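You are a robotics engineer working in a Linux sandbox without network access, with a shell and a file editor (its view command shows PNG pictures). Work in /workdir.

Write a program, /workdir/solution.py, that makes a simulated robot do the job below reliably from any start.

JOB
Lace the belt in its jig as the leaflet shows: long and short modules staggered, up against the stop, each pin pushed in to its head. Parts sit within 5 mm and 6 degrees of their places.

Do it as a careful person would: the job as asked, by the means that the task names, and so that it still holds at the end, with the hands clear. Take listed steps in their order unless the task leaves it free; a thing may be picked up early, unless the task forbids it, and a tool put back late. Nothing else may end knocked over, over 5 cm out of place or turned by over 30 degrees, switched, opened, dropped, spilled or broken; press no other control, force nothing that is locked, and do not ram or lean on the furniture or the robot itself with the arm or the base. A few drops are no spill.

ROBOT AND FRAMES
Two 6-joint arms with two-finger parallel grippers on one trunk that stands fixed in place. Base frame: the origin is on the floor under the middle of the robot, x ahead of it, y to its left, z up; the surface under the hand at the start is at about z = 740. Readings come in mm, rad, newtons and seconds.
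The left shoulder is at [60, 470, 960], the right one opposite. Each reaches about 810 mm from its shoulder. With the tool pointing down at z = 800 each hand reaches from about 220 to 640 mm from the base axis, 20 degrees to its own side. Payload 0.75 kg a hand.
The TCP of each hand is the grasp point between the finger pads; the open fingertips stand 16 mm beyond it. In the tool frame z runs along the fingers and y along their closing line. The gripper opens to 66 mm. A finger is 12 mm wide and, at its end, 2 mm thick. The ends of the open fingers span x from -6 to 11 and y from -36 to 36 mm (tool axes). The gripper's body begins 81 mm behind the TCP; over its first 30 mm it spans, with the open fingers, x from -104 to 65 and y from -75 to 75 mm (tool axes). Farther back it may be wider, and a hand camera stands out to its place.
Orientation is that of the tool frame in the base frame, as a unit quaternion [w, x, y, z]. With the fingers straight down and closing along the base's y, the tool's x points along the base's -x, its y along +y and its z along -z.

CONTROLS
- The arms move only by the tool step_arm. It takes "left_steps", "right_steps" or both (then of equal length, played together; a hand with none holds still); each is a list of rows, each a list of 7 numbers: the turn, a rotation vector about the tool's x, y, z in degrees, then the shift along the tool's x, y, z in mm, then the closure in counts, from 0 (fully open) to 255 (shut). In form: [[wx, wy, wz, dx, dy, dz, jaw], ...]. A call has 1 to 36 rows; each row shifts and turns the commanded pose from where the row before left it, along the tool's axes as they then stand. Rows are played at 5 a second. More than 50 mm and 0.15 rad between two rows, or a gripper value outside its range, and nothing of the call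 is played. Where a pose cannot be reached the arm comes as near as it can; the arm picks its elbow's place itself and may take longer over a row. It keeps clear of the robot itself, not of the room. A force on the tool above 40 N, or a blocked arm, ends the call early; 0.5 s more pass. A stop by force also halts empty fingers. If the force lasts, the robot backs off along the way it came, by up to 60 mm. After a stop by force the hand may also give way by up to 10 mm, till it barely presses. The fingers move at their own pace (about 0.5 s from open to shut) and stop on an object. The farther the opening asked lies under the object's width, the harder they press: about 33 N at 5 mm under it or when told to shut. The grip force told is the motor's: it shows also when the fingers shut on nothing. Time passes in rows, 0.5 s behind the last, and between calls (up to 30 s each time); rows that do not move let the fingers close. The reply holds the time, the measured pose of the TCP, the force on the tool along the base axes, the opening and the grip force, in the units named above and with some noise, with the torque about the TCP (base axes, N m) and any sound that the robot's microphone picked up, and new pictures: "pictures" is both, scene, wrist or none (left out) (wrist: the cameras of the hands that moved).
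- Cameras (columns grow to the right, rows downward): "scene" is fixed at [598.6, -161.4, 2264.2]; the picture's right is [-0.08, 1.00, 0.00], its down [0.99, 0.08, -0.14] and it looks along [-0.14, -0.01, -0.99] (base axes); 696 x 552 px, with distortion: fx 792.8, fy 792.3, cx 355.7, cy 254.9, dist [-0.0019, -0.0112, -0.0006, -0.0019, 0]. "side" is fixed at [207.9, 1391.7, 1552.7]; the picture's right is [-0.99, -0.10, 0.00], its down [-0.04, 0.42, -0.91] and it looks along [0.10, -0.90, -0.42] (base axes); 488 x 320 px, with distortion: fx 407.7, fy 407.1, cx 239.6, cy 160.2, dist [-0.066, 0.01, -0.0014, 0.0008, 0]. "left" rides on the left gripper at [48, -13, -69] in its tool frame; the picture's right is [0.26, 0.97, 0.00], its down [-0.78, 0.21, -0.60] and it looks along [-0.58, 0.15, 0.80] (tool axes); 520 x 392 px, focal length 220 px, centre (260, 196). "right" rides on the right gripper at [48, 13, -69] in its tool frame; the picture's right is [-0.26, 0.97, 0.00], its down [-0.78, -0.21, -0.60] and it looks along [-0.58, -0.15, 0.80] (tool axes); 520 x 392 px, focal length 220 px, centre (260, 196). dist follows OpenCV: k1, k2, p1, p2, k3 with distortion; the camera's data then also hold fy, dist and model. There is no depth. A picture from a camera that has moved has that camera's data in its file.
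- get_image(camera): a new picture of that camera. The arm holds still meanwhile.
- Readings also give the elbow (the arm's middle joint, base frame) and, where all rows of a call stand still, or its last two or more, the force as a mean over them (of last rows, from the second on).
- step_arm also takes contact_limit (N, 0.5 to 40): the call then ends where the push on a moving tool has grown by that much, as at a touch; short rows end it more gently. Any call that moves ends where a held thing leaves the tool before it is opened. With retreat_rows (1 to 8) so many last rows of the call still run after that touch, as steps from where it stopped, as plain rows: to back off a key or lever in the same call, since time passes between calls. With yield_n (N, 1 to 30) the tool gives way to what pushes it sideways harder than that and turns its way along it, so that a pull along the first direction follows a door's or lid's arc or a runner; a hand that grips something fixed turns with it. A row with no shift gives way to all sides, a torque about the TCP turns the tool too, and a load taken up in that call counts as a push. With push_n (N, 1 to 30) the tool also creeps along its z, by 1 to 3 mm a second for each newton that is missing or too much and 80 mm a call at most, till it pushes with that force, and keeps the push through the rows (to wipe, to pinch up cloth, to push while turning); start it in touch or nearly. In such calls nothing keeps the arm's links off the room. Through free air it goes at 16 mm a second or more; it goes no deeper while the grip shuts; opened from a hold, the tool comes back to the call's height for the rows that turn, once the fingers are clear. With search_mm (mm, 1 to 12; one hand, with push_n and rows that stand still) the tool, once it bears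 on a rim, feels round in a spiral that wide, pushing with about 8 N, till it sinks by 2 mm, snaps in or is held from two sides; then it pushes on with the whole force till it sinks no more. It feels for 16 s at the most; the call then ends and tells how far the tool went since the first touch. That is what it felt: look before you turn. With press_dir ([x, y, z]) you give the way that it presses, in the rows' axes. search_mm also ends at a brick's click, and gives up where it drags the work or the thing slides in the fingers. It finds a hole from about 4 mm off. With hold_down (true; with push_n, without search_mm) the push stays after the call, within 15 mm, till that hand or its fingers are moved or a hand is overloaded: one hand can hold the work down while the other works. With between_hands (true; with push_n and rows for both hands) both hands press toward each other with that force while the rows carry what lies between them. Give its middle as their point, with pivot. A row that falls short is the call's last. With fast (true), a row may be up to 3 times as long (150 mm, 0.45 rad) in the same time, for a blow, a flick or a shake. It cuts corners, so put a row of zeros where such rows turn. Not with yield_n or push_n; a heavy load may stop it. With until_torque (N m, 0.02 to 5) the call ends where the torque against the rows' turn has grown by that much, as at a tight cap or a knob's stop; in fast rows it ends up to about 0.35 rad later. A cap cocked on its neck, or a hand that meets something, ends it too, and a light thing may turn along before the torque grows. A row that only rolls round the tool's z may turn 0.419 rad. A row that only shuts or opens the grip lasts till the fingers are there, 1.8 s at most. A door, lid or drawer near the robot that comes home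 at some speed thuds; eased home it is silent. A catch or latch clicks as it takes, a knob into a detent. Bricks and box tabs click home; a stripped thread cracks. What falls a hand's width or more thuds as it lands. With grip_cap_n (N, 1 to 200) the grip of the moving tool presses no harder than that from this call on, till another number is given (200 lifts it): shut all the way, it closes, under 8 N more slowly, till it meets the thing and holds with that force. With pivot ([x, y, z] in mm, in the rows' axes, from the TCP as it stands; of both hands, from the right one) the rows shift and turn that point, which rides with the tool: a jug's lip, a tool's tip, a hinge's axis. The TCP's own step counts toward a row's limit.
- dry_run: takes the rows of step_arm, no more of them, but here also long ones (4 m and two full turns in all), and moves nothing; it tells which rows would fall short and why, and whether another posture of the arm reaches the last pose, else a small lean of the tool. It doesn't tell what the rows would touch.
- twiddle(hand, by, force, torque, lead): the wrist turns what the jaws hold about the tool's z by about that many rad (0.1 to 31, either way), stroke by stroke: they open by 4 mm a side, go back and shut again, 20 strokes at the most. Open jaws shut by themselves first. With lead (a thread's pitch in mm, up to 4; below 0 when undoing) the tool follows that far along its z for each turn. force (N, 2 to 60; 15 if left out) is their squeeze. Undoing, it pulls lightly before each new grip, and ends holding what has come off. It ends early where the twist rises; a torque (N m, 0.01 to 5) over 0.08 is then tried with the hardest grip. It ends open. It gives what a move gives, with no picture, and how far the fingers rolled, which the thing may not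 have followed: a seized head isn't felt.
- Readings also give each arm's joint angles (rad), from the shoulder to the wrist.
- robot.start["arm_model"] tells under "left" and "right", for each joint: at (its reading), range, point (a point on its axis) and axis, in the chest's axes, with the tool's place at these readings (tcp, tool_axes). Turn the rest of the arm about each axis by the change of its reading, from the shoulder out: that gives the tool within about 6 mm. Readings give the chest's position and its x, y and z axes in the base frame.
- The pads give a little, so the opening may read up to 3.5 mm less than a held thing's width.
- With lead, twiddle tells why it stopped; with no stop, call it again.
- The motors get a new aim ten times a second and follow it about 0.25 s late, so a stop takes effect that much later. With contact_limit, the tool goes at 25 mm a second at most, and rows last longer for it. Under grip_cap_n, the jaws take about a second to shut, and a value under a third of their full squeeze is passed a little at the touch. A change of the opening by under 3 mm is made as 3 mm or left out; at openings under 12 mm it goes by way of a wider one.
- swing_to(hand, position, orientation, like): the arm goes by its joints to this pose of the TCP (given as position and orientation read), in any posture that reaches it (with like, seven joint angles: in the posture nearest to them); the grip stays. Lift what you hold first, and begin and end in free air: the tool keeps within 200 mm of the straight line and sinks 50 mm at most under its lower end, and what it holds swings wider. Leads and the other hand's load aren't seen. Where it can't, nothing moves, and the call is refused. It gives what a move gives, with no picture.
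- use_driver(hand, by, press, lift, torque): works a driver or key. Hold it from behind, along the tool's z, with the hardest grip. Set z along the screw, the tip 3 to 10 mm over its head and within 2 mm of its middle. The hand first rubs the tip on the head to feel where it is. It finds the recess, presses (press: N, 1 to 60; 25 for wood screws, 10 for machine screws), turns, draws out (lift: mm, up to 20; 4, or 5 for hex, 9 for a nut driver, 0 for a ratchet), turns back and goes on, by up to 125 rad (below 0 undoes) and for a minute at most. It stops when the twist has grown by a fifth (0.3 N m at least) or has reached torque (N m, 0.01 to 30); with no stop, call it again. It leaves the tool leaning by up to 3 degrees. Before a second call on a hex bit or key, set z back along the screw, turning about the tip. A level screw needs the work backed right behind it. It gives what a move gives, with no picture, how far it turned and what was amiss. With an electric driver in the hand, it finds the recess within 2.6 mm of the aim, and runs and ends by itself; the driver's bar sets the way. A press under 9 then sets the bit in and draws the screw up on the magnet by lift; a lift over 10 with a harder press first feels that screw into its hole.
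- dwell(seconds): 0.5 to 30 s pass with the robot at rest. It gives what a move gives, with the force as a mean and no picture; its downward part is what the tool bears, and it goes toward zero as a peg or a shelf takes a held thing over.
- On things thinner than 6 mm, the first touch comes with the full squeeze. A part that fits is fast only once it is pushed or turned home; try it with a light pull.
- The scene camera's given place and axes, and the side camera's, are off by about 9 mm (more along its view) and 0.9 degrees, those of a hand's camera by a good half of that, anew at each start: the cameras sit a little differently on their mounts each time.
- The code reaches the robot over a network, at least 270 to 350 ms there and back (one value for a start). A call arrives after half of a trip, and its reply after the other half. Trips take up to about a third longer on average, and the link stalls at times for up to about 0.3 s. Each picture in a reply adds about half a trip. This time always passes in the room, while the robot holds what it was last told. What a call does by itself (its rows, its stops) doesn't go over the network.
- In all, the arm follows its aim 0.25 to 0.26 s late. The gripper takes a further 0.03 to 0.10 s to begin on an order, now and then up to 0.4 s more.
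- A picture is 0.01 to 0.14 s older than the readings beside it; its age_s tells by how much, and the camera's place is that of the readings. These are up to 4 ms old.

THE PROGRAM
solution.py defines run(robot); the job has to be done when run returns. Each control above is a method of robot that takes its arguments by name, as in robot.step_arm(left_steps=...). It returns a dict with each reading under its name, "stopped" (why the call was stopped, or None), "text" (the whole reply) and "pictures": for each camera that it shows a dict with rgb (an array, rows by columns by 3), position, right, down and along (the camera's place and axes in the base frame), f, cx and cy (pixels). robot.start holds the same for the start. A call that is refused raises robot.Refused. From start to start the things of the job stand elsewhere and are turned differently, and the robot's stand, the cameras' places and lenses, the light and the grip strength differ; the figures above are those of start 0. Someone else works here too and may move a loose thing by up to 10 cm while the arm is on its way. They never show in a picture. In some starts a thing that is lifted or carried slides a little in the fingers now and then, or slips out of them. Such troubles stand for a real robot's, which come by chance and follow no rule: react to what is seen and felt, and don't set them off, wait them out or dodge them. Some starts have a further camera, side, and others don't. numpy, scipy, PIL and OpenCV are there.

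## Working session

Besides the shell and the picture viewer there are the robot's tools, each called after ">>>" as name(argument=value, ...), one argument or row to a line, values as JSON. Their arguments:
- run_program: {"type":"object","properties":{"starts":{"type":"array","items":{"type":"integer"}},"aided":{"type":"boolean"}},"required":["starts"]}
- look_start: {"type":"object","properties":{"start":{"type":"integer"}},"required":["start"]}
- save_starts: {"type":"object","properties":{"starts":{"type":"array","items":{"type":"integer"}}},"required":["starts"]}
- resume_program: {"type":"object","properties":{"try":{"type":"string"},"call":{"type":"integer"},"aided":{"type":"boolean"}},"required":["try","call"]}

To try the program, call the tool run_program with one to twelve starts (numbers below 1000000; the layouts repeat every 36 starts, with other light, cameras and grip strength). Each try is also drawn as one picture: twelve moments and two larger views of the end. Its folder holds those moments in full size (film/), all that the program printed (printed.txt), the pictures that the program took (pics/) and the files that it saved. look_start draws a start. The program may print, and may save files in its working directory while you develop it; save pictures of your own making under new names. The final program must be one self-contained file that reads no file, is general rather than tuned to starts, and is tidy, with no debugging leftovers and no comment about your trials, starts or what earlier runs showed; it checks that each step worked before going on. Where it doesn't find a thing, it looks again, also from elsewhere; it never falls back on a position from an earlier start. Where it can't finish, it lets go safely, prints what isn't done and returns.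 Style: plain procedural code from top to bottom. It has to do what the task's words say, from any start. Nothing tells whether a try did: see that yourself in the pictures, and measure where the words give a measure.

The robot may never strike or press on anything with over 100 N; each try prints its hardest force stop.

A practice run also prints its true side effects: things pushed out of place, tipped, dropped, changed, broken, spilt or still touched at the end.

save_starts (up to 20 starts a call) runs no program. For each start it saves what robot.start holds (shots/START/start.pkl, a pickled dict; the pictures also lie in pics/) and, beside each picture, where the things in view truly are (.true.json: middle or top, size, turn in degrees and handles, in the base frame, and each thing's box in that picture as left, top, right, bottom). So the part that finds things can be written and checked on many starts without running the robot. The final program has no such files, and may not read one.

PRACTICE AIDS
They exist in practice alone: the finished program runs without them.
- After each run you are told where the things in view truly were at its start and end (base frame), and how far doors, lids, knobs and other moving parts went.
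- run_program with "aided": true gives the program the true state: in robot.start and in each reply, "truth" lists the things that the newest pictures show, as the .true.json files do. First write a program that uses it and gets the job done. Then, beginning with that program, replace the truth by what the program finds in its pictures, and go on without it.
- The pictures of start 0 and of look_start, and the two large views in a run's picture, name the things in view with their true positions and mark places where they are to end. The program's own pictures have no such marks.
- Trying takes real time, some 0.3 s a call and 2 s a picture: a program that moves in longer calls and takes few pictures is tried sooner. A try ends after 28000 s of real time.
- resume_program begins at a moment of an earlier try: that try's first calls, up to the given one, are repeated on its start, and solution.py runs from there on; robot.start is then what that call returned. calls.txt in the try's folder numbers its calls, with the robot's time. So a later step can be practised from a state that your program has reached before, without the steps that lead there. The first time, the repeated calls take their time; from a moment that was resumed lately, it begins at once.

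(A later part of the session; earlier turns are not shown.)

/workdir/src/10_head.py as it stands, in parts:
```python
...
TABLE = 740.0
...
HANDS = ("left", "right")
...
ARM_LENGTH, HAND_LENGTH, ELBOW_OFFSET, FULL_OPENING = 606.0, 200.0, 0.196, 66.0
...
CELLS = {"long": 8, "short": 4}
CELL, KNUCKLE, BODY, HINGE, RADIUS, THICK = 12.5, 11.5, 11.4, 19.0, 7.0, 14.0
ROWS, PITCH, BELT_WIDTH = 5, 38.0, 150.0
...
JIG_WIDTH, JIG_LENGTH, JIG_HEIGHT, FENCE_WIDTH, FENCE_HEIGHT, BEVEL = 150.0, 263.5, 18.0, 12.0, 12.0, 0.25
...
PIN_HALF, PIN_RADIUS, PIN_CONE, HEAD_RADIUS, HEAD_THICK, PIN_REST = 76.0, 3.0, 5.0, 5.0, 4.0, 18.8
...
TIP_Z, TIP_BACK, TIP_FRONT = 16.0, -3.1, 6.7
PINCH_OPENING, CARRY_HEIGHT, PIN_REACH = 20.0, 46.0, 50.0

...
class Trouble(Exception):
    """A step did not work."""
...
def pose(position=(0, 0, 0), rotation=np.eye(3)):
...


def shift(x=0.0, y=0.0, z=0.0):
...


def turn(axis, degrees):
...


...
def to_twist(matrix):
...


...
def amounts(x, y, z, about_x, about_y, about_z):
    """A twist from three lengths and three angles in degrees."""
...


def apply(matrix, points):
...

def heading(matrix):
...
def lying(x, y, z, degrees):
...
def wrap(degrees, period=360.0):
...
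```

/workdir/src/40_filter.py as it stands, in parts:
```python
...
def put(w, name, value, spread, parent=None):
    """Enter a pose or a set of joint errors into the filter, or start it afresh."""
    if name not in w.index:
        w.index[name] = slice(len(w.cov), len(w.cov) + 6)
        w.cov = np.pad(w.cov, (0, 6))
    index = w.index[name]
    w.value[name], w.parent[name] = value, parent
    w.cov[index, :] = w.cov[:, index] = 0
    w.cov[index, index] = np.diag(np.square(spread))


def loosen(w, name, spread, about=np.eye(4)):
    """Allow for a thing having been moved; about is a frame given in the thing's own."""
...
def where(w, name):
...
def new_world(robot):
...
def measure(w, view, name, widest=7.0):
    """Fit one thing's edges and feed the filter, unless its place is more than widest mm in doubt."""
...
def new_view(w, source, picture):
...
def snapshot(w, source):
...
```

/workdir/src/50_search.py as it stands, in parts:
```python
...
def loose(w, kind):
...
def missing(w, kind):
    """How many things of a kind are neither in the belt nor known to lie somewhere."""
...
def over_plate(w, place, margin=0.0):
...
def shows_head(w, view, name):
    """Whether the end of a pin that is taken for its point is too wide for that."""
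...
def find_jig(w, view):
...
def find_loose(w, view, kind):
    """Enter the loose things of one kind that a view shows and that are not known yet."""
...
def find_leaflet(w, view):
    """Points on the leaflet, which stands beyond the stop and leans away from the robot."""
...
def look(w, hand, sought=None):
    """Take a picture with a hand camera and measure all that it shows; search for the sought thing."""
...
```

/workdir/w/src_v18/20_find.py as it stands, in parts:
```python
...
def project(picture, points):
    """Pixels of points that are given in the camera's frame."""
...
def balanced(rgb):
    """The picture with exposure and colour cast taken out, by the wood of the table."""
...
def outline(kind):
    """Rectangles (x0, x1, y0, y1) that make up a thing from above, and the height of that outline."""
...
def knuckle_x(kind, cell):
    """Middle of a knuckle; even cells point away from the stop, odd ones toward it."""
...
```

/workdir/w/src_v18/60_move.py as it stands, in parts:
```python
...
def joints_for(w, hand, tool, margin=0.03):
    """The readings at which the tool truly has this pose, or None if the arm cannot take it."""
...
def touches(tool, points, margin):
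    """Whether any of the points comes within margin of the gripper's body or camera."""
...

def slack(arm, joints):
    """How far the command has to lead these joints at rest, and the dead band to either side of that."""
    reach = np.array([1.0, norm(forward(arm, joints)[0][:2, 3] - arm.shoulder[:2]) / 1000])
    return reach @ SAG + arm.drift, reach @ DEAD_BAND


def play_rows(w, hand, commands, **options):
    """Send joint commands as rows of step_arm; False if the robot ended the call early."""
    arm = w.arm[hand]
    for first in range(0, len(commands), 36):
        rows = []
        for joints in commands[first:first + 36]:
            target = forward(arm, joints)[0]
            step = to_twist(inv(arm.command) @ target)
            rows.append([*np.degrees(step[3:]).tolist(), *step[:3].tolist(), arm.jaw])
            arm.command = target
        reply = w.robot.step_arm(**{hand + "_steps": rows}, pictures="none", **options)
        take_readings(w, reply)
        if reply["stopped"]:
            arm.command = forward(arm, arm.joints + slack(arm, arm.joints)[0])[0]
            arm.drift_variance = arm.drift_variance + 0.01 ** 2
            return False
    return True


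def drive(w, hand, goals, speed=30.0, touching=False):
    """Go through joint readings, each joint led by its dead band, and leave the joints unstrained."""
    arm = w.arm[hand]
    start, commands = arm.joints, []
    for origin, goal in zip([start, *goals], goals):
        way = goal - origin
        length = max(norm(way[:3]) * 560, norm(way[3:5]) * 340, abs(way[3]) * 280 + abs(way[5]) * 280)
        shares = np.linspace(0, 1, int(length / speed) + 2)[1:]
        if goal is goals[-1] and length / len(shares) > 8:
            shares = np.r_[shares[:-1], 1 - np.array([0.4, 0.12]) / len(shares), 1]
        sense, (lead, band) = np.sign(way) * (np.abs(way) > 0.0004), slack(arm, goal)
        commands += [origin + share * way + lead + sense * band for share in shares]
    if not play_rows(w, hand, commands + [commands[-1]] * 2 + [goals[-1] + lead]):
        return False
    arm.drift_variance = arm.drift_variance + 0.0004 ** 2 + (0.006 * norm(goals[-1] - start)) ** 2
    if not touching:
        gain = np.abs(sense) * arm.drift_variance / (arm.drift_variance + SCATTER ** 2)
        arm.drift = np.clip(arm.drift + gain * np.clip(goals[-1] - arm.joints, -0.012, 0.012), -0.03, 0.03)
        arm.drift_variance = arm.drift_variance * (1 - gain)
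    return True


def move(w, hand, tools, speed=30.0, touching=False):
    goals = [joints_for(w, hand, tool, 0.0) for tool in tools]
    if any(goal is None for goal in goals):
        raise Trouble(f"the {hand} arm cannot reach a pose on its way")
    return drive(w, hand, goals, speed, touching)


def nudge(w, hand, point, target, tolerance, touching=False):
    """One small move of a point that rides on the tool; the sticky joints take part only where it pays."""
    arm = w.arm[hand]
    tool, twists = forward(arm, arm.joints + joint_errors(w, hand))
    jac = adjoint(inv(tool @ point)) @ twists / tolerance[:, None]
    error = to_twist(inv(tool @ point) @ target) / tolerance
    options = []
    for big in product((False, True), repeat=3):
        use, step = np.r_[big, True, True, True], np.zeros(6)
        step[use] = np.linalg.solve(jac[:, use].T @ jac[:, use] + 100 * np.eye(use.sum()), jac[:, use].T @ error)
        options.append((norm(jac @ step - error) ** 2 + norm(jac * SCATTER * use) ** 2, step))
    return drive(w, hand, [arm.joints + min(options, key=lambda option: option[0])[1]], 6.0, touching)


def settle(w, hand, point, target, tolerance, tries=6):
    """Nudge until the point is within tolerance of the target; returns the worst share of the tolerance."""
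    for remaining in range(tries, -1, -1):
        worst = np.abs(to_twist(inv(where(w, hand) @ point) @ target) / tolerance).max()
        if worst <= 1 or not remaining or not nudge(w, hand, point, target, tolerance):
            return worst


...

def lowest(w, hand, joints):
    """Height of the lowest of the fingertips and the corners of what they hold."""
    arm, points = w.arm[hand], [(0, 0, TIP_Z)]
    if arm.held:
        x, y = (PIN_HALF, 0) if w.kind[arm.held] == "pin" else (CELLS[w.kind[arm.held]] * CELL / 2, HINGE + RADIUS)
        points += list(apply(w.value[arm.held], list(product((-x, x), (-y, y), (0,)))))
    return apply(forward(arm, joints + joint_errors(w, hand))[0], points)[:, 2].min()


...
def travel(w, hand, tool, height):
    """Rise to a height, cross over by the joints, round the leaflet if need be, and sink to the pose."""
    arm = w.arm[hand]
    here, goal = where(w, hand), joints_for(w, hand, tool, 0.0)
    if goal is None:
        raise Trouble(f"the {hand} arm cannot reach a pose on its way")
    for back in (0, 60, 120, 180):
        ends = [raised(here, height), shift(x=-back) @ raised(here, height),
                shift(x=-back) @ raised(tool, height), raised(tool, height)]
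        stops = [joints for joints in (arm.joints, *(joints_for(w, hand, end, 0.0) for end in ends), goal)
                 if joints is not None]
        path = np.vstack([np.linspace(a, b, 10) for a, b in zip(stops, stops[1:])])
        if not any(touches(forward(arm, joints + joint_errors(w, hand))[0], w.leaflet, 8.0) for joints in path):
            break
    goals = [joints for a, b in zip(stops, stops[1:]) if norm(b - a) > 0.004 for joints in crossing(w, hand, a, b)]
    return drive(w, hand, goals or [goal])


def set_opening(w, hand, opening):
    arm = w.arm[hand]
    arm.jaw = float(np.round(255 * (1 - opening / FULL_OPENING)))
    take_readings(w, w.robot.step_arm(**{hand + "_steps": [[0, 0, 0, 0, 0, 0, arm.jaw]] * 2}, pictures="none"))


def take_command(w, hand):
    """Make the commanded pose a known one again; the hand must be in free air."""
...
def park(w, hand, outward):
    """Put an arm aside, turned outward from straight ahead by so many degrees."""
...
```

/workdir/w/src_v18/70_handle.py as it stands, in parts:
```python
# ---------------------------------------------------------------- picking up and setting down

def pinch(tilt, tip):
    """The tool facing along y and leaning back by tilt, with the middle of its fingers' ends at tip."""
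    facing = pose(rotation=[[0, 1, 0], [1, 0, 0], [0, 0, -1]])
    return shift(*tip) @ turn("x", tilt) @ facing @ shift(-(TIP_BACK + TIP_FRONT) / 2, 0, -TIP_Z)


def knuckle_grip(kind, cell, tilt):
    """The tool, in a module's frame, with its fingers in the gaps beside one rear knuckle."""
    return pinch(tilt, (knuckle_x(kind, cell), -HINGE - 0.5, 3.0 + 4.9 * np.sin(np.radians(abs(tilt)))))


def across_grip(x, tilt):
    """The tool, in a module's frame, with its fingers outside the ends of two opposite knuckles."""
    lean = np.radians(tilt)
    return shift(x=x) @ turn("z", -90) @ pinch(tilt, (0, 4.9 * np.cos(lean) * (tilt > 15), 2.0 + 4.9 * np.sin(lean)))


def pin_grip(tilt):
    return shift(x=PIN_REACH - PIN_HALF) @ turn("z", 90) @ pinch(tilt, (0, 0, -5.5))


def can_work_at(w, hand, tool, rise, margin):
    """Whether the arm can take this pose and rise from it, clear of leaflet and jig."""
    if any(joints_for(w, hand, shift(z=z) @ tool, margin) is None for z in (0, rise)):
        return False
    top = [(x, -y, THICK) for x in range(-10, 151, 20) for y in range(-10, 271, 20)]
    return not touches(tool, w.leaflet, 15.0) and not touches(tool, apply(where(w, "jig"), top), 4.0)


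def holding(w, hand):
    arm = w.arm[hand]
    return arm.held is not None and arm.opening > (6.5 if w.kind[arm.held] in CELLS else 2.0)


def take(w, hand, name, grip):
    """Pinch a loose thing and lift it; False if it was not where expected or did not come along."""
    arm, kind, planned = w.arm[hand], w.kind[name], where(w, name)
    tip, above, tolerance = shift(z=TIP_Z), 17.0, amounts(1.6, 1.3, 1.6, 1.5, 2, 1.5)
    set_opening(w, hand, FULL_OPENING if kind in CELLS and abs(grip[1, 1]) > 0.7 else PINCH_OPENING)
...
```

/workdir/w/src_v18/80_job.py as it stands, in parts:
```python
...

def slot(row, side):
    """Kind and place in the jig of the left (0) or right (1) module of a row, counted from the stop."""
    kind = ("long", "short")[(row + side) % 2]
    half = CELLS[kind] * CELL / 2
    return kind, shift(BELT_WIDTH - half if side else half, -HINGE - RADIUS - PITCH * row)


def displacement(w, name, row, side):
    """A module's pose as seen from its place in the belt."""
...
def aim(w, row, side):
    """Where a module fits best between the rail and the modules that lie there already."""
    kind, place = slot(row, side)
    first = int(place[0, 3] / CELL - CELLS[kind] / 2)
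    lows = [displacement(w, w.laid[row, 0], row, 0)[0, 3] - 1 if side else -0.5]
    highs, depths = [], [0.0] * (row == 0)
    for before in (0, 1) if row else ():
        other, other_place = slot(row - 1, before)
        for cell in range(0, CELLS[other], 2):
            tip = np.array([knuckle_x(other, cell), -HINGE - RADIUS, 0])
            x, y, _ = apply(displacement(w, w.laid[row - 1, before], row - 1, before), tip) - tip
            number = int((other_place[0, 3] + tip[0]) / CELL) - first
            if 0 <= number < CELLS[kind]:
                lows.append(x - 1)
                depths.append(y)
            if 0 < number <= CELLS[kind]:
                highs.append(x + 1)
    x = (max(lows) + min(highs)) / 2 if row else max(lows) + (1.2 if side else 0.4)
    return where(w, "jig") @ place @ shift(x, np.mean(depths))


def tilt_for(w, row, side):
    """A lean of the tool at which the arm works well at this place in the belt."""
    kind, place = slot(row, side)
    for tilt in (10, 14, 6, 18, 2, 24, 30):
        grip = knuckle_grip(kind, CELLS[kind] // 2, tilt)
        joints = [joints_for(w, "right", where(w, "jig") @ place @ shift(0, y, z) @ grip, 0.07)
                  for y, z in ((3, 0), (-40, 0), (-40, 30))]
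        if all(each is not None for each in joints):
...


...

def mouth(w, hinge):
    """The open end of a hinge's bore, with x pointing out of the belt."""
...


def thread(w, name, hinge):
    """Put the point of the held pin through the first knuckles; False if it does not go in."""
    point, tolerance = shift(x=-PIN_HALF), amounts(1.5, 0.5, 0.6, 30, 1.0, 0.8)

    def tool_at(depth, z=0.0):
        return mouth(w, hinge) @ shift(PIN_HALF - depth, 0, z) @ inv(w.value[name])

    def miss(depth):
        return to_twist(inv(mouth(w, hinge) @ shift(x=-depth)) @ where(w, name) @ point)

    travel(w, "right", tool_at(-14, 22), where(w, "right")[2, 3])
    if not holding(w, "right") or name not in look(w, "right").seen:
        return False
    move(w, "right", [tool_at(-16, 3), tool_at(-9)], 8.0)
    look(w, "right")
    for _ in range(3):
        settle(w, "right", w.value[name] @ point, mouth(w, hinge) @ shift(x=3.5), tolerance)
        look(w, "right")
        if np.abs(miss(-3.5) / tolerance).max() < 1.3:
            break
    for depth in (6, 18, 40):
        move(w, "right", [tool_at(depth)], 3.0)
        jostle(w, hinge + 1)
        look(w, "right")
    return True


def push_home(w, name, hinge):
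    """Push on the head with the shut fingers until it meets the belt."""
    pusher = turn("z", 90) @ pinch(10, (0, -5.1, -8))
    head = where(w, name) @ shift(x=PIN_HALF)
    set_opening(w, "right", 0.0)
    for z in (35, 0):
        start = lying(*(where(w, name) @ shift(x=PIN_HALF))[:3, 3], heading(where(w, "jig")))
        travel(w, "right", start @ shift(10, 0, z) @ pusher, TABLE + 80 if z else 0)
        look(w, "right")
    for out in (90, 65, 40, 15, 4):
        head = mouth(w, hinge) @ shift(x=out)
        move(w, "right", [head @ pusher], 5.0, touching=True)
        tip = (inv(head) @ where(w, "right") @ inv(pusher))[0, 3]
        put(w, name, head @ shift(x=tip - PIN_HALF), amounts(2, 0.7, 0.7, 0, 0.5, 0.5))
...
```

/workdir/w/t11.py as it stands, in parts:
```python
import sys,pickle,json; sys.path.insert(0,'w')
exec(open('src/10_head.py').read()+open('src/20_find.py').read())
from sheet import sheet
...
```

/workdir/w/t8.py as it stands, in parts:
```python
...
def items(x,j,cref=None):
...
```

```bash
cd /workdir && python - <<'E'
def sub(fn,a,b,n=1):
    s=open(fn).read();assert s.count(a)>=1,(fn,a);open(fn,'w').write(s.replace(a,b) if n==0 else s.replace(a,b,n))
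sub('src/40_filter.py','''    if name not in w.index:
        w.index[name] = slice(len(w.cov), len(w.cov) + 6)
        w.cov = np.pad(w.cov, (0, 6))
    index = w.index[name]
''','''    index = w.index.setdefault(name, slice(6 * len(w.index), 6 * len(w.index) + 6))
    w.cov = np.pad(w.cov, (0, 6 * len(w.index) - len(w.cov)))
''')
f='src/60_move.py'
sub(f,'''def slack(arm, joints):''','''def fingers_touch(tool, opening, points):
    x, y, z = apply(inv(tool), points).T
    up, out = TIP_Z - z, np.abs(y) - opening / 2
    return ((up > -1) & (up < 70) & (out > -1) & (out < 3 + 0.42 * up)
            & (x > TIP_BACK - 1.5 - 0.36 * up) & (x < TIP_FRONT + 1.5 + 0.2 * up)).any()


def slack(arm, joints):''')
sub(f,'''def play_rows(w, hand, commands, **options):
    """Send joint commands as rows of step_arm; False if the robot ended the call early."""''','''def play_rows(w, hand, commands):
    """Send joint commands as rows of step_arm."""''')
sub(f,'pictures="none", **options)','pictures="none")')
sub(f,'''            arm.drift_variance = arm.drift_variance + 0.01 ** 2
            return False
    return True
''','''            arm.drift_variance = arm.drift_variance + 0.01 ** 2
            raise Trouble(f"the {hand} arm was stopped ({reply['stopped']})")
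''')
sub(f,'''    if not play_rows(w, hand, commands + [commands[-1]] * 2 + [goals[-1] + lead]):
        return False
''','''    play_rows(w, hand, commands + [commands[-1]] * 2 + [goals[-1] + lead])
''')
sub(f,'''        arm.drift_variance = arm.drift_variance * (1 - gain)
    return True
''','''        arm.drift_variance = arm.drift_variance * (1 - gain)
''')
sub(f,'''    return drive(w, hand, goals, speed, touching)
''','''    drive(w, hand, goals, speed, touching)


def advance(w, tool, way, slack):
    """Push on along a straight way in short steps; False once the right hand lags by more than slack."""
    for share in np.linspace(0, 1, int(norm(way) / 13) + 2)[1:]:
        goal = shift(*share * way) @ tool
        move(w, "right", [goal], 4.0, touching=True)
        if (goal @ inv(where(w, "right")) @ tool - tool)[:3, 3] @ way > slack * norm(way):
            return False
    return True


def rise(w, hand, by, speed=15.0):
    """Move a hand straight up or down, or by the shoulder alone where that cannot be done."""
    goal = joints_for(w, hand, shift(z=by) @ where(w, hand), -0.02)
    drive(w, hand, [w.arm[hand].joints - np.eye(6)[1] * by / 600 if goal is None else goal], speed, touching=True)
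''')
sub(f,'''def advance(w, tool, way, slack):
    """Push on along a straight way in short steps; False once the right hand lags by more than slack."""
    for share in np.linspace(0, 1, int(norm(way) / 13) + 2)[1:]:
        goal = shift(*share * way) @ tool
        move(w, "right", [goal], 4.0, touching=True)
        if (goal @ inv(where(w, "right")) @ tool - tool)[:3, 3] @ way > slack * norm(way):
            return False
    return True
''','''def push_along(w, tools, way, most_lag):
    """Take the right hand through these poses one by one; False once it lags along the way by more than most_lag."""
    for tool in tools:
        move(w, "right", [tool], 4.0, touching=True)
        if (tool - where(w, "right"))[:3, 3] @ way > most_lag:
            return False
    return True
''')
sub(f,'def nudge(w, hand, point, target, tolerance, touching=False):','def nudge(w, hand, point, target, tolerance):')
sub(f,'''    return drive(w, hand, [arm.joints + min(options, key=lambda option: option[0])[1]], 6.0, touching)''','''    drive(w, hand, [arm.joints + min(options, key=lambda option: option[0])[1]], 6.0)''')
sub(f,'''        if worst <= 1 or not remaining or not nudge(w, hand, point, target, tolerance):
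            return worst
''','''        if worst <= 1 or not remaining:
            return worst
        nudge(w, hand, point, target, tolerance)
''')
sub(f,'''    return drive(w, hand, goals or [goal])''','''    drive(w, hand, goals or [goal])''')
sub(f,'''def lowest(w, hand, joints):
    """Height of the lowest of the fingertips and the corners of what they hold."""
    arm, points = w.arm[hand], [(0, 0, TIP_Z)]
    if arm.held:
        x, y = (PIN_HALF, 0) if w.kind[arm.held] == "pin" else (CELLS[w.kind[arm.held]] * CELL / 2, HINGE + RADIUS)
        points += list(apply(w.value[arm.held], list(product((-x, x), (-y, y), (0,)))))
''','''def half_size(kind):
    return (PIN_HALF, HEAD_RADIUS) if kind == "pin" else (CELLS[kind] * CELL / 2, HINGE + RADIUS)


def lowest(w, hand, joints):
    """Height of the lowest of the fingertips and the corners of what they hold."""
    arm, points = w.arm[hand], [(0, 0, TIP_Z)]
    if arm.held:
        x, y = half_size(w.kind[arm.held])
        points += list(apply(w.value[arm.held], list(product((-x, x), (-y, y), (0,)))))
''')
open('src/70_handle.py','w').write('''# ---------------------------------------------------------------- picking up and setting down

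def pinch(tilt, tip):
    """The tool facing along y and leaning back by tilt, with the middle of its fingers' ends at tip."""
    facing = pose(rotation=[[0, 1, 0], [1, 0, 0], [0, 0, -1]])
    return shift(*tip) @ turn("x", tilt) @ facing @ shift(-(TIP_BACK + TIP_FRONT) / 2, 0, -TIP_Z)


def heel(tilt):
    """How far the rear corners of the leaning fingers' ends lie under their middles."""
    return (TIP_FRONT - TIP_BACK) / 2 * np.sin(np.radians(tilt))


def skewed(grip, degrees):
    tip = shift(*apply(grip, (0, 0, TIP_Z)))
    return tip @ turn("z", degrees) @ inv(tip) @ grip


def knuckle_grip(kind, cell, tilt):
    """The tool, in a module's frame, with its fingers in the gaps beside one rear knuckle."""
    return pinch(tilt, (knuckle_x(kind, cell), -HINGE - 0.5, 3.0 + heel(tilt)))


def across_grip(x, tilt):
    """The tool, in a module's frame, with its fingers outside the ends of two opposite knuckles."""
    return shift(x=x) @ turn("z", -90) @ pinch(tilt, (0, 3.0 * (tilt > 15), 2.0 + heel(tilt)))


def pin_grip(tilt, depth=5.5):
    return shift(x=PIN_REACH - PIN_HALF) @ turn("z", 90) @ pinch(tilt, (0, 0, -depth))


def opening_for(kind, grip):
    return FULL_OPENING if kind in CELLS and abs(grip[1, 1]) > 0.7 else PINCH_OPENING


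def upper_sides(w, but=None):
    """Points all over the upper sides of the jig and of the things that lie about."""
    points = []
    for name, kind in w.kind.items():
        if name != but and not w.parent[name]:
            top = {"jig": FENCE_HEIGHT, "pin": PIN_RADIUS}.get(kind, THICK)
            boxes = [(*box, top) for box in outline(kind)[0]] + [(0, JIG_WIDTH, -JIG_LENGTH, 0, 0)] * (kind == "jig")
            grids = [np.mgrid[x0:x1:(2 + (x1 - x0) // 3) * 1j, y0:y1:(2 + abs(y1 - y0) // 3) * 1j, z:z:1j]
                     for x0, x1, y0, y1, z in boxes]
            points.append(apply(where(w, name), np.hstack([grid.reshape(3, -1) for grid in grids]).T))
    return np.vstack(points)


def ground(points, place, half):
    """Height of the highest of the points, or of the table, under a rectangle at this place."""
    under = (np.abs(apply(inv(lying(*place[:3, 3], heading(place))), points)[:, :2]) < half).all(1)
    return points[under, 2].max(initial=TABLE)


def can_work_at(w, hand, tool, margin, points=np.zeros((0, 3)), opening=PINCH_OPENING):
    """Whether the hand can sink to this pose from above, clear of the leaflet and of the points."""
    return (all(joints_for(w, hand, shift(z=z) @ tool, margin) is not None for z in (0, 70))
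            and not touches(tool, w.leaflet, 15.0) and not touches(tool, points, 4.0)
            and not any(fingers_touch(shift(z=z) @ tool, opening, points) for z in (0, 5, 10)))


def holding(w, hand):
    arm = w.arm[hand]
    return arm.held is not None and arm.opening > (6.5 if w.kind[arm.held] in CELLS else 2.0)


def check_load(w, hand):
    """Make sure by feel and by sight that the load is still there, and learn how it sits in the fingers."""
    if not holding(w, hand) or w.arm[hand].held not in look(w, hand).seen:
        raise Trouble(f"the {hand} hand has lost its load")


def take(w, hand, name, half, grip):
    """Pinch a loose thing, whose frame is first turned by half (0 or 180 degrees), and lift it."""
    kind, planned = w.kind[name], where(w, name) @ turn("z", half)
    tip, tolerance = shift(z=TIP_Z), amounts(1.6, 1.3, 1.6, 1.5, 2, 1.5)
    loosen(w, name, amounts(1.5, 1.5, 0, 0, 0, 1.0))
    set_opening(w, hand, opening_for(kind, grip))
    for height in (70, 35, 17):
        if height == 70:
            travel(w, hand, shift(z=height) @ planned @ grip, TABLE + 90)
            take_command(w, hand)
        else:
            move(w, hand, [planned @ shift(z=height) @ grip], 15.0)
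        view = look(w, hand, name)
        if name not in view.seen:
            del w.kind[name]
            raise Trouble(f"{name} is not where it was")
        if kind == "pin" and height == 70 and shows_head(w, view, name):
            put(w, name, where(w, name) @ turn("z", 180), amounts(3, 2, 5, 0, 1, 1))
        change, planned = inv(planned), where(w, name) @ turn("z", half)
        if np.abs(to_twist(change @ planned) / amounts(12, 12, 9, 8, 8, 8)).max() > 1:
            raise Trouble(f"{name} lies otherwise than expected")
    settle(w, hand, tip, planned @ shift(z=height) @ grip @ tip, tolerance, 4)
    move(w, hand, [planned @ grip], 8.0)
    if settle(w, hand, tip, planned @ grip @ tip, tolerance, 4) > 2:
        raise Trouble(f"the fingers do not get down beside {name}")
    set_opening(w, hand, 0.0)
    skew = wrap(heading(grip @ turn("z", 90)), 90)
    in_hand = inv(where(w, hand)) @ planned @ grip @ inv(skewed(grip, -skew))
    in_hand = shift(y=-(in_hand @ skewed(grip, -skew))[1, 3]) @ in_hand
    put(w, name, in_hand, np.zeros(6), hand)
    loosen(w, name, amounts(0.8, 0.7, 0.8, 1.5, 1.0, 1.5) * (1 + abs(skew) / 7), inv(in_hand) @ tip)
    w.arm[hand].held = name
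    if holding(w, hand):
        move(w, hand, [shift(z=z) @ planned @ grip for z in (12, CARRY_HEIGHT)], 12.0)
    check_load(w, hand)


def release(w, hand, level):
    """Open the fingers on a module that rests at this level, lift them off it and look at it."""
    arm = w.arm[hand]
    name, place, arm.held = arm.held, where(w, arm.held), None
    put(w, name, lying(*place[:2, 3], level, heading(place)), amounts(1.0, 1.0, 0.1, 0.1, 0.1, 1.5))
    set_opening(w, hand, min(arm.opening + 9, FULL_OPENING))
    move(w, hand, [shift(z=z) @ where(w, hand) for z in (16, 40)], 10.0)
    if name not in look(w, hand, name).seen:
        del w.kind[name]
        raise Trouble(f"{name} is not where it was set down")


def let_go(w, hand):
    """Set down what a hand still holds, to be found anew, and lift the hand clear."""
    arm = w.arm[hand]
    if holding(w, hand):
        kind = w.kind[arm.held]
        level = ground(upper_sides(w), where(w, arm.held), half_size(kind)) + 2 + HEAD_RADIUS * (kind == "pin")
        rise(w, hand, min(level - lowest(w, hand, arm.joints), 0.0), 10.0)
    if arm.held:
        del w.kind[arm.held]
        w.parent[arm.held] = arm.held = None
    if arm.jaw == 255:
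        set_opening(w, hand, min(arm.opening + 9, FULL_OPENING))
    if where(w, hand)[2, 3] < TABLE + 80:
        rise(w, hand, TABLE + 90 - where(w, hand)[2, 3])


def free_spot(w, name, hand, grip, next_grip):
    """Where this hand can set a module down for the right hand to take it with next_grip."""
    start, others = where(w, name), upper_sides(w, name)
    spots = [lying(x, y, TABLE, angle) for x in range(240, 561, 20) for y in range(-200, 221, 20)
             for angle in range(-180, 180, 30)]
    spots.sort(key=lambda spot: norm(spot[:3, 3] - start[:3, 3]) + abs(wrap(heading(spot) - heading(start), 180)) / 2)
    for spot in spots:
        if (ground(others, spot, np.add(half_size(w.kind[name]), (12, 18))) == TABLE and not over_plate(w, spot, 90)
                and abs(wrap(heading(spot) - heading(start))) < 100
                and any(can_work_at(w, "right", spot @ turn("z", half) @ next_grip, 0.2) for half in (0, 180))
                and can_work_at(w, hand, spot @ grip, 0.1)):
            return spot
    return None


def bring_near(w, name, next_grip):
    """Move a module to where the right hand can take it; False if no hand can get at it."""
    kind, place, points, ways = w.kind[name], where(w, name), upper_sides(w), []
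    grips = [(abs(tilt - 10) / 20 + abs(knuckle_x(kind, cell)) / 20 + abs(skew) / 10,
              skewed(knuckle_grip(kind, cell, tilt), skew))
             for cell, tilt, skew in product(range(0, CELLS[kind], 2), (0, 10, 20, 28, 35), (0, -10, 10, -20, 20))]
    grips += [(abs(tilt - 10) / 20 + 0.7 - x / 20 + abs(skew) / 10, skewed(across_grip(x, tilt), skew))
              for (x, skew), tilt in product(((0, 0), (0, 13), (-CELL, 0), (-CELL, -13)), (0, 10, 20, 28, 35))]
    for hand, half, (cost, grip) in product(HANDS, (0, 180), grips):
        joints = joints_for(w, hand, place @ turn("z", half) @ grip, 0.02)
        if joints is not None:
            strain = max(0.8 - joints[2], 0.5 - joints[4], abs(joints[5]) - 2.7, 0) + 4 * max(joints[1] - 1.1, 0)
            ways.append((cost + 6 * strain, hand, half, grip))
    for _, hand, half, grip in sorted(ways, key=lambda way: way[0]):
        if can_work_at(w, hand, place @ turn("z", half) @ grip, 0.02, points, opening_for(kind, grip)):
            spot = free_spot(w, name, hand, turn("z", half) @ grip, next_grip)
            if spot is not None:
                break
    else:
        return False
    park(w, "left" if hand == "right" else "right", 0)
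    take(w, hand, name, half, grip)
    spot = spot @ turn("z", half)
    travel(w, hand, shift(z=22) @ spot @ inv(w.value[name]), where(w, hand)[2, 3])
    check_load(w, hand)
    move(w, hand, [shift(z=0.5) @ spot @ inv(w.value[name])], 8.0, touching=True)
    release(w, hand, TABLE)
    return True


''')
s=open('src/80_job.py').read()
slots=s[s.index('def slot('):s.index('def tilt_for')].replace('if side else -0.5]','if side else -1.2]').replace('max(lows) + (1.2 if side else 0.4)','max(lows) + 1.1')
mouth=s[s.index('def mouth('):s.index('def thread(')]
open('src/80_job.py','w').write('''# ---------------------------------------------------------------- getting the parts

def views_of_bench(w):
    """The scene camera's view with the arms aside in two ways, then the right hand's as it passes over the bench."""
    for left, right in ((40, 90), (80, 60)):
        park(w, "left", left)
        park(w, "right", right)
        yield snapshot(w, "scene")
    set_opening(w, "right", PINCH_OPENING)
    for y, x in product((-250, -70, 90, -450, -700), (330, 490)):
        tool = lying(x, y, TABLE + 170, np.degrees(np.arctan2(y - w.arm["right"].shoulder[1], x)) + 90) @ pinch(0, (0, 0, 0))
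        if can_work_at(w, "right", tool, 0.02):
            travel(w, "right", tool, TABLE + 170)
            yield snapshot(w, "right")


def search(w, kinds):
    """Look over the bench until the jig and all loose things of these kinds are found."""
    for name in [name for kind in kinds for name in loose(w, kind)]:
        del w.kind[name]
    for view in views_of_bench(w):
        if "jig" in w.kind:
            measure(w, view, "jig", 80.0)
        elif not find_jig(w, view):
            continue
        if view.camera == "scene camera":
            find_leaflet(w, view)
        for kind in kinds:
            find_loose(w, view, kind)
        if not any(missing(w, kind) for kind in kinds):
            break


def get_bearings(w):
    """Find everything, then learn where the hand cameras sit and how far the right arm's readings are off."""
    search(w, ("long", "short", "pin"))
    if "jig" not in w.kind:
        raise Trouble("the jig was not found")
    seen = 0
    for x, y, z, angle in ((80, -150, 140, 180), (60, -170, 100, 90), (70, -130, 70, 20), (70, -190, 70, 40),
                           (90, -200, 120, 130)):
        tool = where(w, "jig") @ lying(x, y, z, angle) @ pinch(10, (0, 0, 0))
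        if seen < 3 and can_work_at(w, "right", tool, 0.05):
            travel(w, "right", tool, TABLE + 150)
            seen += "jig" in look(w, "right").seen
    if not seen:
        raise Trouble("the right hand's camera does not show the jig")
    for hand in HANDS:
        set_opening(w, hand, PINCH_OPENING)
        measure(w, snapshot(w, hand), hand + " fingers", 80.0)


def fetch_module(w, kind, grip):
    """Get a module of this kind into the right hand, first of all one that lies in the jig; returns its name."""
    if missing(w, kind):
        search(w, [kind])
    names = [name for name in loose(w, kind) if over_plate(w, where(w, name), 30)] or loose(w, kind)
    names.sort(key=lambda name: norm(where(w, name)[:2, 3] - w.arm["right"].shoulder[:2]))
    for _ in range(2):
        points = upper_sides(w)
        for name in names:
            tools = {half: where(w, name) @ turn("z", half) @ grip for half in (0, 180)}
            halves = [half for half in tools if can_work_at(w, "right", tools[half], 0.06, points)]
            if halves:
                park(w, "left", 40)
                take(w, "right", name, max(halves, key=lambda half: joints_for(w, "right", tools[half])[4]), grip)
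                return name
        if not any(bring_near(w, name, grip) for name in names):
            break
    raise Trouble(f"no {kind} module was found within reach")


def fetch_pin(w, hinge):
    """Get a pin into the right hand, first the one that lies most in the way of this hinge; returns its name."""
    if missing(w, "pin"):
        search(w, ["pin"])
    beside = inv(mouth(w, hinge) @ shift(x=150))
    for name in sorted(loose(w, "pin"), key=lambda name: norm(apply(beside @ where(w, name), (-60, 0, 0)) * (0.2, 1, 0))):
        points, at = upper_sides(w, name), where(w, name) @ shift(x=PIN_REACH - PIN_HALF)
        room = at[2, 3] - ground(points, at, (10, 12))
        for tilt in (30, 20, 10) if room > 9 else (20, 10, 30):
            grip = pin_grip(tilt, np.clip(room - heel(tilt), 1.0, 5.5))
            if can_work_at(w, "right", where(w, name) @ grip, 0.05, points[points[:, 2] > at[2, 3] - room + 1]):
                take(w, "right", name, 0, grip)
                return name
    raise Trouble("no pin was found within reach")


# ---------------------------------------------------------------- laying the rows

'''+slots+'''def grip_for(w, row, side):
    """A grip with which the right arm works well at this place in the belt."""
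    kind, place = slot(row, side)
    for margin, cell, tilt in product((0.08, 0.02), range(CELLS[kind] // 2, -side, -2), (10, 14, 6, 18, 2, 24, 30)):
        tools = [where(w, "jig") @ place @ shift(*at) @ knuckle_grip(kind, cell, tilt)
                 for at in ((0, 3, 0), (5, -40, 0), (5, -40, 30))]
        if all(joints_for(w, "right", tool, margin) is not None for tool in tools):
            return knuckle_grip(kind, cell, tilt)
    raise Trouble("the right arm cannot work in the jig")


def jostle(w, row):
    """Allow for the modules of a row and of the one before having been pushed a little."""
    for (other_row, _), name in w.laid.items():
        if row - 1 <= other_row <= row:
            loosen(w, name, amounts(0.6, 0.6, 0, 0, 0, 0.6))


def slide_in(w, name, row, side):
    """Slide the held module into its place, drawing back whenever its knuckles meet those of the row before."""
    front, tolerance = shift(y=HINGE + RADIUS, z=RADIUS), amounts(0.45, 1.3, 1.2, 2.0, 1.0, 0.9)
    before = -17.5 if row else -5.0

    def tool_at(x, y, z):
        return aim(w, row, side) @ shift(x, y, z) @ inv(w.value[name])

    def depth():
        return (inv(aim(w, row, side) @ front) @ where(w, name) @ front)[1, 3]

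    travel(w, "right", tool_at(6, -38, CARRY_HEIGHT - JIG_HEIGHT), where(w, "right")[2, 3])
    check_load(w, "right")
    move(w, "right", [tool_at(5, -32, 9), tool_at(2.5, before - 5, 3)], 10.0)
    check_load(w, "right")
    for _ in range(8):
        if row:
            settle(w, "right", w.value[name] @ front, aim(w, row, side) @ shift(0, before, 1.5) @ front, tolerance)
            move(w, "right", [tool_at(0, before + 8, 1.5)], 3.0, touching=True)
            if depth() < -12:
                jostle(w, row)
                check_load(w, "right")
        for beyond in (2.0, 3.5, 5.0) if depth() > -12.3 else ():
            move(w, "right", [tool_at(0, beyond, 1.0)], 3.0, touching=True)
            jostle(w, row)
            check_load(w, "right")
            if depth() > -0.5:
                return move(w, "right", [tool_at(0, 0.3, 0.3)], 3.0, touching=True)
            if depth() < -6:
                break
        move(w, "right", [tool_at(0, before - 1, 1.5)], 6.0, touching=True)
    raise Trouble(f"{name} does not slide into its place")


def seating(w, name, row, side):
    """The twist by which a module lies off the place where it fits."""
    return to_twist(inv(aim(w, row, side)) @ where(w, name))


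def lay_module(w, row, side):
    name = fetch_module(w, slot(row, side)[0], grip_for(w, row, side))
    slide_in(w, name, row, side)
    jostle(w, row)
    release(w, "right", TABLE + JIG_HEIGHT)
    if np.abs(seating(w, name, row, side) / amounts(2.5, 5, 3, 3, 3, 4)).max() > 1:
        raise Trouble(f"{name} did not stay in its place")
    w.laid[row, side] = name
    for laid_side in range(side + 1):
        off = seating(w, w.laid[row, laid_side], row, laid_side)
        if off[1] - abs(off[5]) * half_size(slot(row, laid_side)[0])[0] < -1.2:
            tamp(w, row, laid_side)


def tamp(w, row, side):
    """Push a laid module toward the stop with the open fingers in its rear gaps."""
    name, grip = w.laid[row, side], shift(z=1) @ grip_for(w, row, side)
    set_opening(w, "right", PINCH_OPENING)
    travel(w, "right", where(w, name) @ shift(0, -16, 22) @ grip, TABLE + 80)
    look(w, "right")
    behind = where(w, name) @ shift(y=-15) @ grip
    move(w, "right", [behind], 8.0)
    settle(w, "right", np.eye(4), behind, amounts(2, 1.5, 1.5, 2, 2, 2), 3)
    gap = max(-seating(w, name, row, side)[1], 0) + max(-displacement(w, w.laid[0, side], 0, side)[1, 3], 0)
    move(w, "right", [where(w, name) @ shift(y=6.5 + gap) @ grip], 4.0, touching=True)
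    move(w, "right", [shift(z=z) @ behind for z in (0, 40)], 10.0, touching=True)
    jostle(w, row)
    look(w, "right")


# ---------------------------------------------------------------- the pins

'''+mouth+'''def thread(w, name, hinge):
    """Put the point of the held pin through the first knuckles, with its head a little high at first."""
    point, tolerance = shift(x=-PIN_HALF), amounts(1.5, 0.5, 0.6, 30, 1.0, 0.8)

    def pin_at(depth, y=0.0, z=0.0):
        return mouth(w, hinge) @ shift(-depth, y, z) @ turn("y", -np.interp(depth, (10, 40), (1.4, 0.5))) @ inv(point)

    def tool_at(*at):
        return pin_at(*at) @ inv(w.value[name])

    def miss(*at):
        return to_twist(inv(pin_at(*at) @ point) @ where(w, name) @ point)

    travel(w, "right", tool_at(-14, 0, 22), where(w, "right")[2, 3])
    check_load(w, "right")
    move(w, "right", [tool_at(-16, 0, 3), tool_at(-9)], 8.0)
    check_load(w, "right")
    for y, z in ((0, 0), (0.8, 0), (0, 0.8), (-0.8, 0), (0, -0.8)):
        for _ in range(3):
            settle(w, "right", w.value[name] @ point, pin_at(-3.5, y, z) @ point, tolerance)
            check_load(w, "right")
            if np.abs(miss(-3.5, y, z) / tolerance).max() < 1.3:
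                break
        w.threaded.add(hinge)
        inward = -mouth(w, hinge)[:3, 0]
        if push_along(w, [tool_at(depth, y, z) for depth in (7, 17)], inward, 4.5):
            jostle(w, hinge + 1)
            check_load(w, "right")
            room = (inv(mouth(w, hinge)) @ where(w, "right") @ shift(z=TIP_Z))[0, 3] - 10
            if miss(17)[0] < 4.5 and push_along(w, [tool_at(17 + room * share, y) for share in (0.5, 1)], inward, 5.0):
                del w.kind[name]
                w.parent[name] = w.arm["right"].held = None
                return set_opening(w, "right", 14.0)
        move(w, "right", [tool_at(depth) for depth in (0, -7)], 5.0, touching=True)
        jostle(w, hinge + 1)
        check_load(w, "right")
    raise Trouble(f"{name} does not enter its hinge")


def beside_hinge(w, hinge, out, z, tilt):
    """The tool facing the belt's open side, its fingertips out from the mouth of a hinge and z over the bore."""
    return mouth(w, hinge) @ shift(out, 0, z) @ turn("z", 90) @ pinch(tilt, (0, 0, 0))


def standing_out(w, hinge):
    """Look down on a hinge's mouth and measure how far a pin stands out of it, head included; 0 without a pin."""
    travel(w, "right", beside_hinge(w, hinge, 2, 22, 30), TABLE + JIG_HEIGHT + RADIUS + 36)
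    if w.arm["right"].opening < 13:
        set_opening(w, "right", PINCH_OPENING)
    jostle(w, hinge + 1)
    view, steps = look(w, "right"), np.arange(0, 130, 0.2)
    grid = [[(x, y, HEAD_RADIUS) for y in np.arange(-3.5, 3.6, 0.5)] for x in steps]
    pixels = project(view.picture, apply(inv(where(w, view.camera)) @ mouth(w, hinge), grid)).astype(np.float32)
    red, _, blue = cv2.remap(balanced(view.picture["rgb"]), pixels, None, cv2.INTER_LINEAR).transpose(2, 0, 1)
    pin = steps[((blue - red > 0.25 * (blue + red) + 4).sum(1) >= 5)]
    pin = np.r_[0.0, pin]
    return pin[np.argmax(np.r_[np.diff(pin) > 3, True])]


def feed(w, hinge, out, most_lag):
    """Pinch a pin that stands far out and carry it in until the fingers are at the belt."""
    start = min(out - 30, 68)
    move(w, "right", [beside_hinge(w, hinge, start, z, 30) for z in (12, -5.5)], 10.0)
    settle(w, "right", shift(z=TIP_Z), beside_hinge(w, hinge, start, -5.5, 30) @ shift(z=TIP_Z), amounts(2, 0.8, 2, 2, 3, 2), 3)
    set_opening(w, "right", 0.0)
    if w.arm["right"].opening < 2:
        w.threaded.discard(hinge)
        raise Trouble("the pin is not in its hinge")
    tools = [beside_hinge(w, hinge, x, -5.5, 30) for x in np.linspace(start, 10, int(start / 13) + 1)[1:]]
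    push_along(w, tools, -mouth(w, hinge)[:3, 0], most_lag)
    drive(w, "right", [w.arm["right"].joints], touching=True)
    set_opening(w, "right", 14.0)


def push_home(w, hinge, out, most_lag, beyond):
    """Push on the head with the shut fingers until it meets the belt."""
    front = 5.1
    start = beside_hinge(w, hinge, out + front + 6, -8, 10)
    set_opening(w, "right", 0.0)
    move(w, "right", [shift(z=22) @ start, start], 12.0)
    settle(w, "right", shift(z=TIP_Z), start @ shift(z=TIP_Z), amounts(2.5, 0.8, 1.5, 2, 3, 2), 3)
    steps = np.linspace(out + 3, HEAD_THICK - beyond, int(out / 13) + 2)[1:]
    push_along(w, [beside_hinge(w, hinge, x + front, -8, 10) for x in steps], -mouth(w, hinge)[:3, 0], most_lag)
    back = shift(*7 * mouth(w, hinge)[:3, 0]) @ where(w, "right")
    move(w, "right", [back, shift(z=25) @ back], 10.0, touching=True)


def lace_pin(w, hinge):
    """See to it that a hinge has a pin and that the pin is in to its head."""
    w.laced.discard(hinge)
    out = standing_out(w, hinge) if hinge in w.threaded else 0.0
    if out < 2:
        thread(w, fetch_pin(w, hinge), hinge)
        out = standing_out(w, hinge)
    for setbacks in range(5):
        while out > HEAD_THICK + 0.8 + 0.3 * setbacks:
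            if out > 75:
                feed(w, hinge, out, 5.0 + 2 * setbacks)
            else:
                push_home(w, hinge, out, 5.0 + 2 * setbacks, 1.5 + setbacks)
            before, out = out, standing_out(w, hinge)
            if out > before - 5:
                break
        if 2 < out <= HEAD_THICK + 0.8 + 0.3 * setbacks:
            return w.laced.add(hinge)
        if out > 10:
            for side in (0, 1):
                tamp(w, max(w.laid)[0], side)
            out = standing_out(w, hinge)
    raise Trouble(f"pin {hinge + 1} is not in to its head")


# ---------------------------------------------------------------- the job

def close_up(w):
    """See to it that the first row is up against the stop."""
    for _ in range(3):
        for side in (0, 1):
            jostle(w, 0)
            travel(w, "right", shift(z=45) @ where(w, w.laid[0, side]) @ grip_for(w, 0, side), TABLE + 100)
            if w.laid[0, side] not in look(w, "right").seen:
                raise Trouble("the first row is not seen at the stop")
            if displacement(w, w.laid[0, side], 0, side)[1, 3] < -1.0:
                tamp(w, ROWS - 1, side)
                break
        else:
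            return
    raise Trouble("the belt does not stay up against the stop")


def persist(w, step, *arguments):
    """Repeat a step until it goes through; after each mishap the hands let go and rise."""
    for remaining in range(ATTEMPTS, 0, -1):
        try:
            return step(w, *arguments)
        except (Trouble, w.robot.Refused) as trouble:
            print(f"Mishap: {trouble}.")
            clear_hands(w)
            if remaining == 1:
                raise


def clear_hands(w):
    for hand, _ in product(HANDS, range(2)):
        try:
            let_go(w, hand)
        except (Trouble, w.robot.Refused) as trouble:
            print(f"Mishap: {trouble}.")


def run(robot):
    w = new_world(robot)
    steps = [("finding the parts", get_bearings)]
    for row in range(ROWS):
        steps += [(f"row {row + 1} {HANDS[side]} module", lay_module, row, side) for side in (0, 1)]
        steps += [(f"pin {row}", lace_pin, row - 1)] * (row > 0)
    steps += [(f"check of pin {hinge + 1}", lace_pin, hinge) for hinge in range(ROWS - 1)]
    steps += [("check at the stop", close_up)]
    try:
        for hand in HANDS:
            measure(w, new_view(w, hand, robot.start["pictures"][hand]), hand + " fingers", 80.0)
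            take_command(w, hand)
        while steps:
            persist(w, *steps[0][1:])
            del steps[0]
        for hand in HANDS:
            persist(w, park, hand, 0)
    except (Trouble, robot.Refused):
        clear_hands(w)
    print("Not done: " + ", ".join(step[0] for step in steps) if steps else "The belt is laced and up against the stop.")
''')
sub('src/10_head.py','PINCH_OPENING, CARRY_HEIGHT, PIN_REACH = 20.0, 46.0, 50.0','PINCH_OPENING, CARRY_HEIGHT, PIN_REACH, ATTEMPTS = 20.0, 46.0, 50.0, 10')
E
```

```text
(no output)
```

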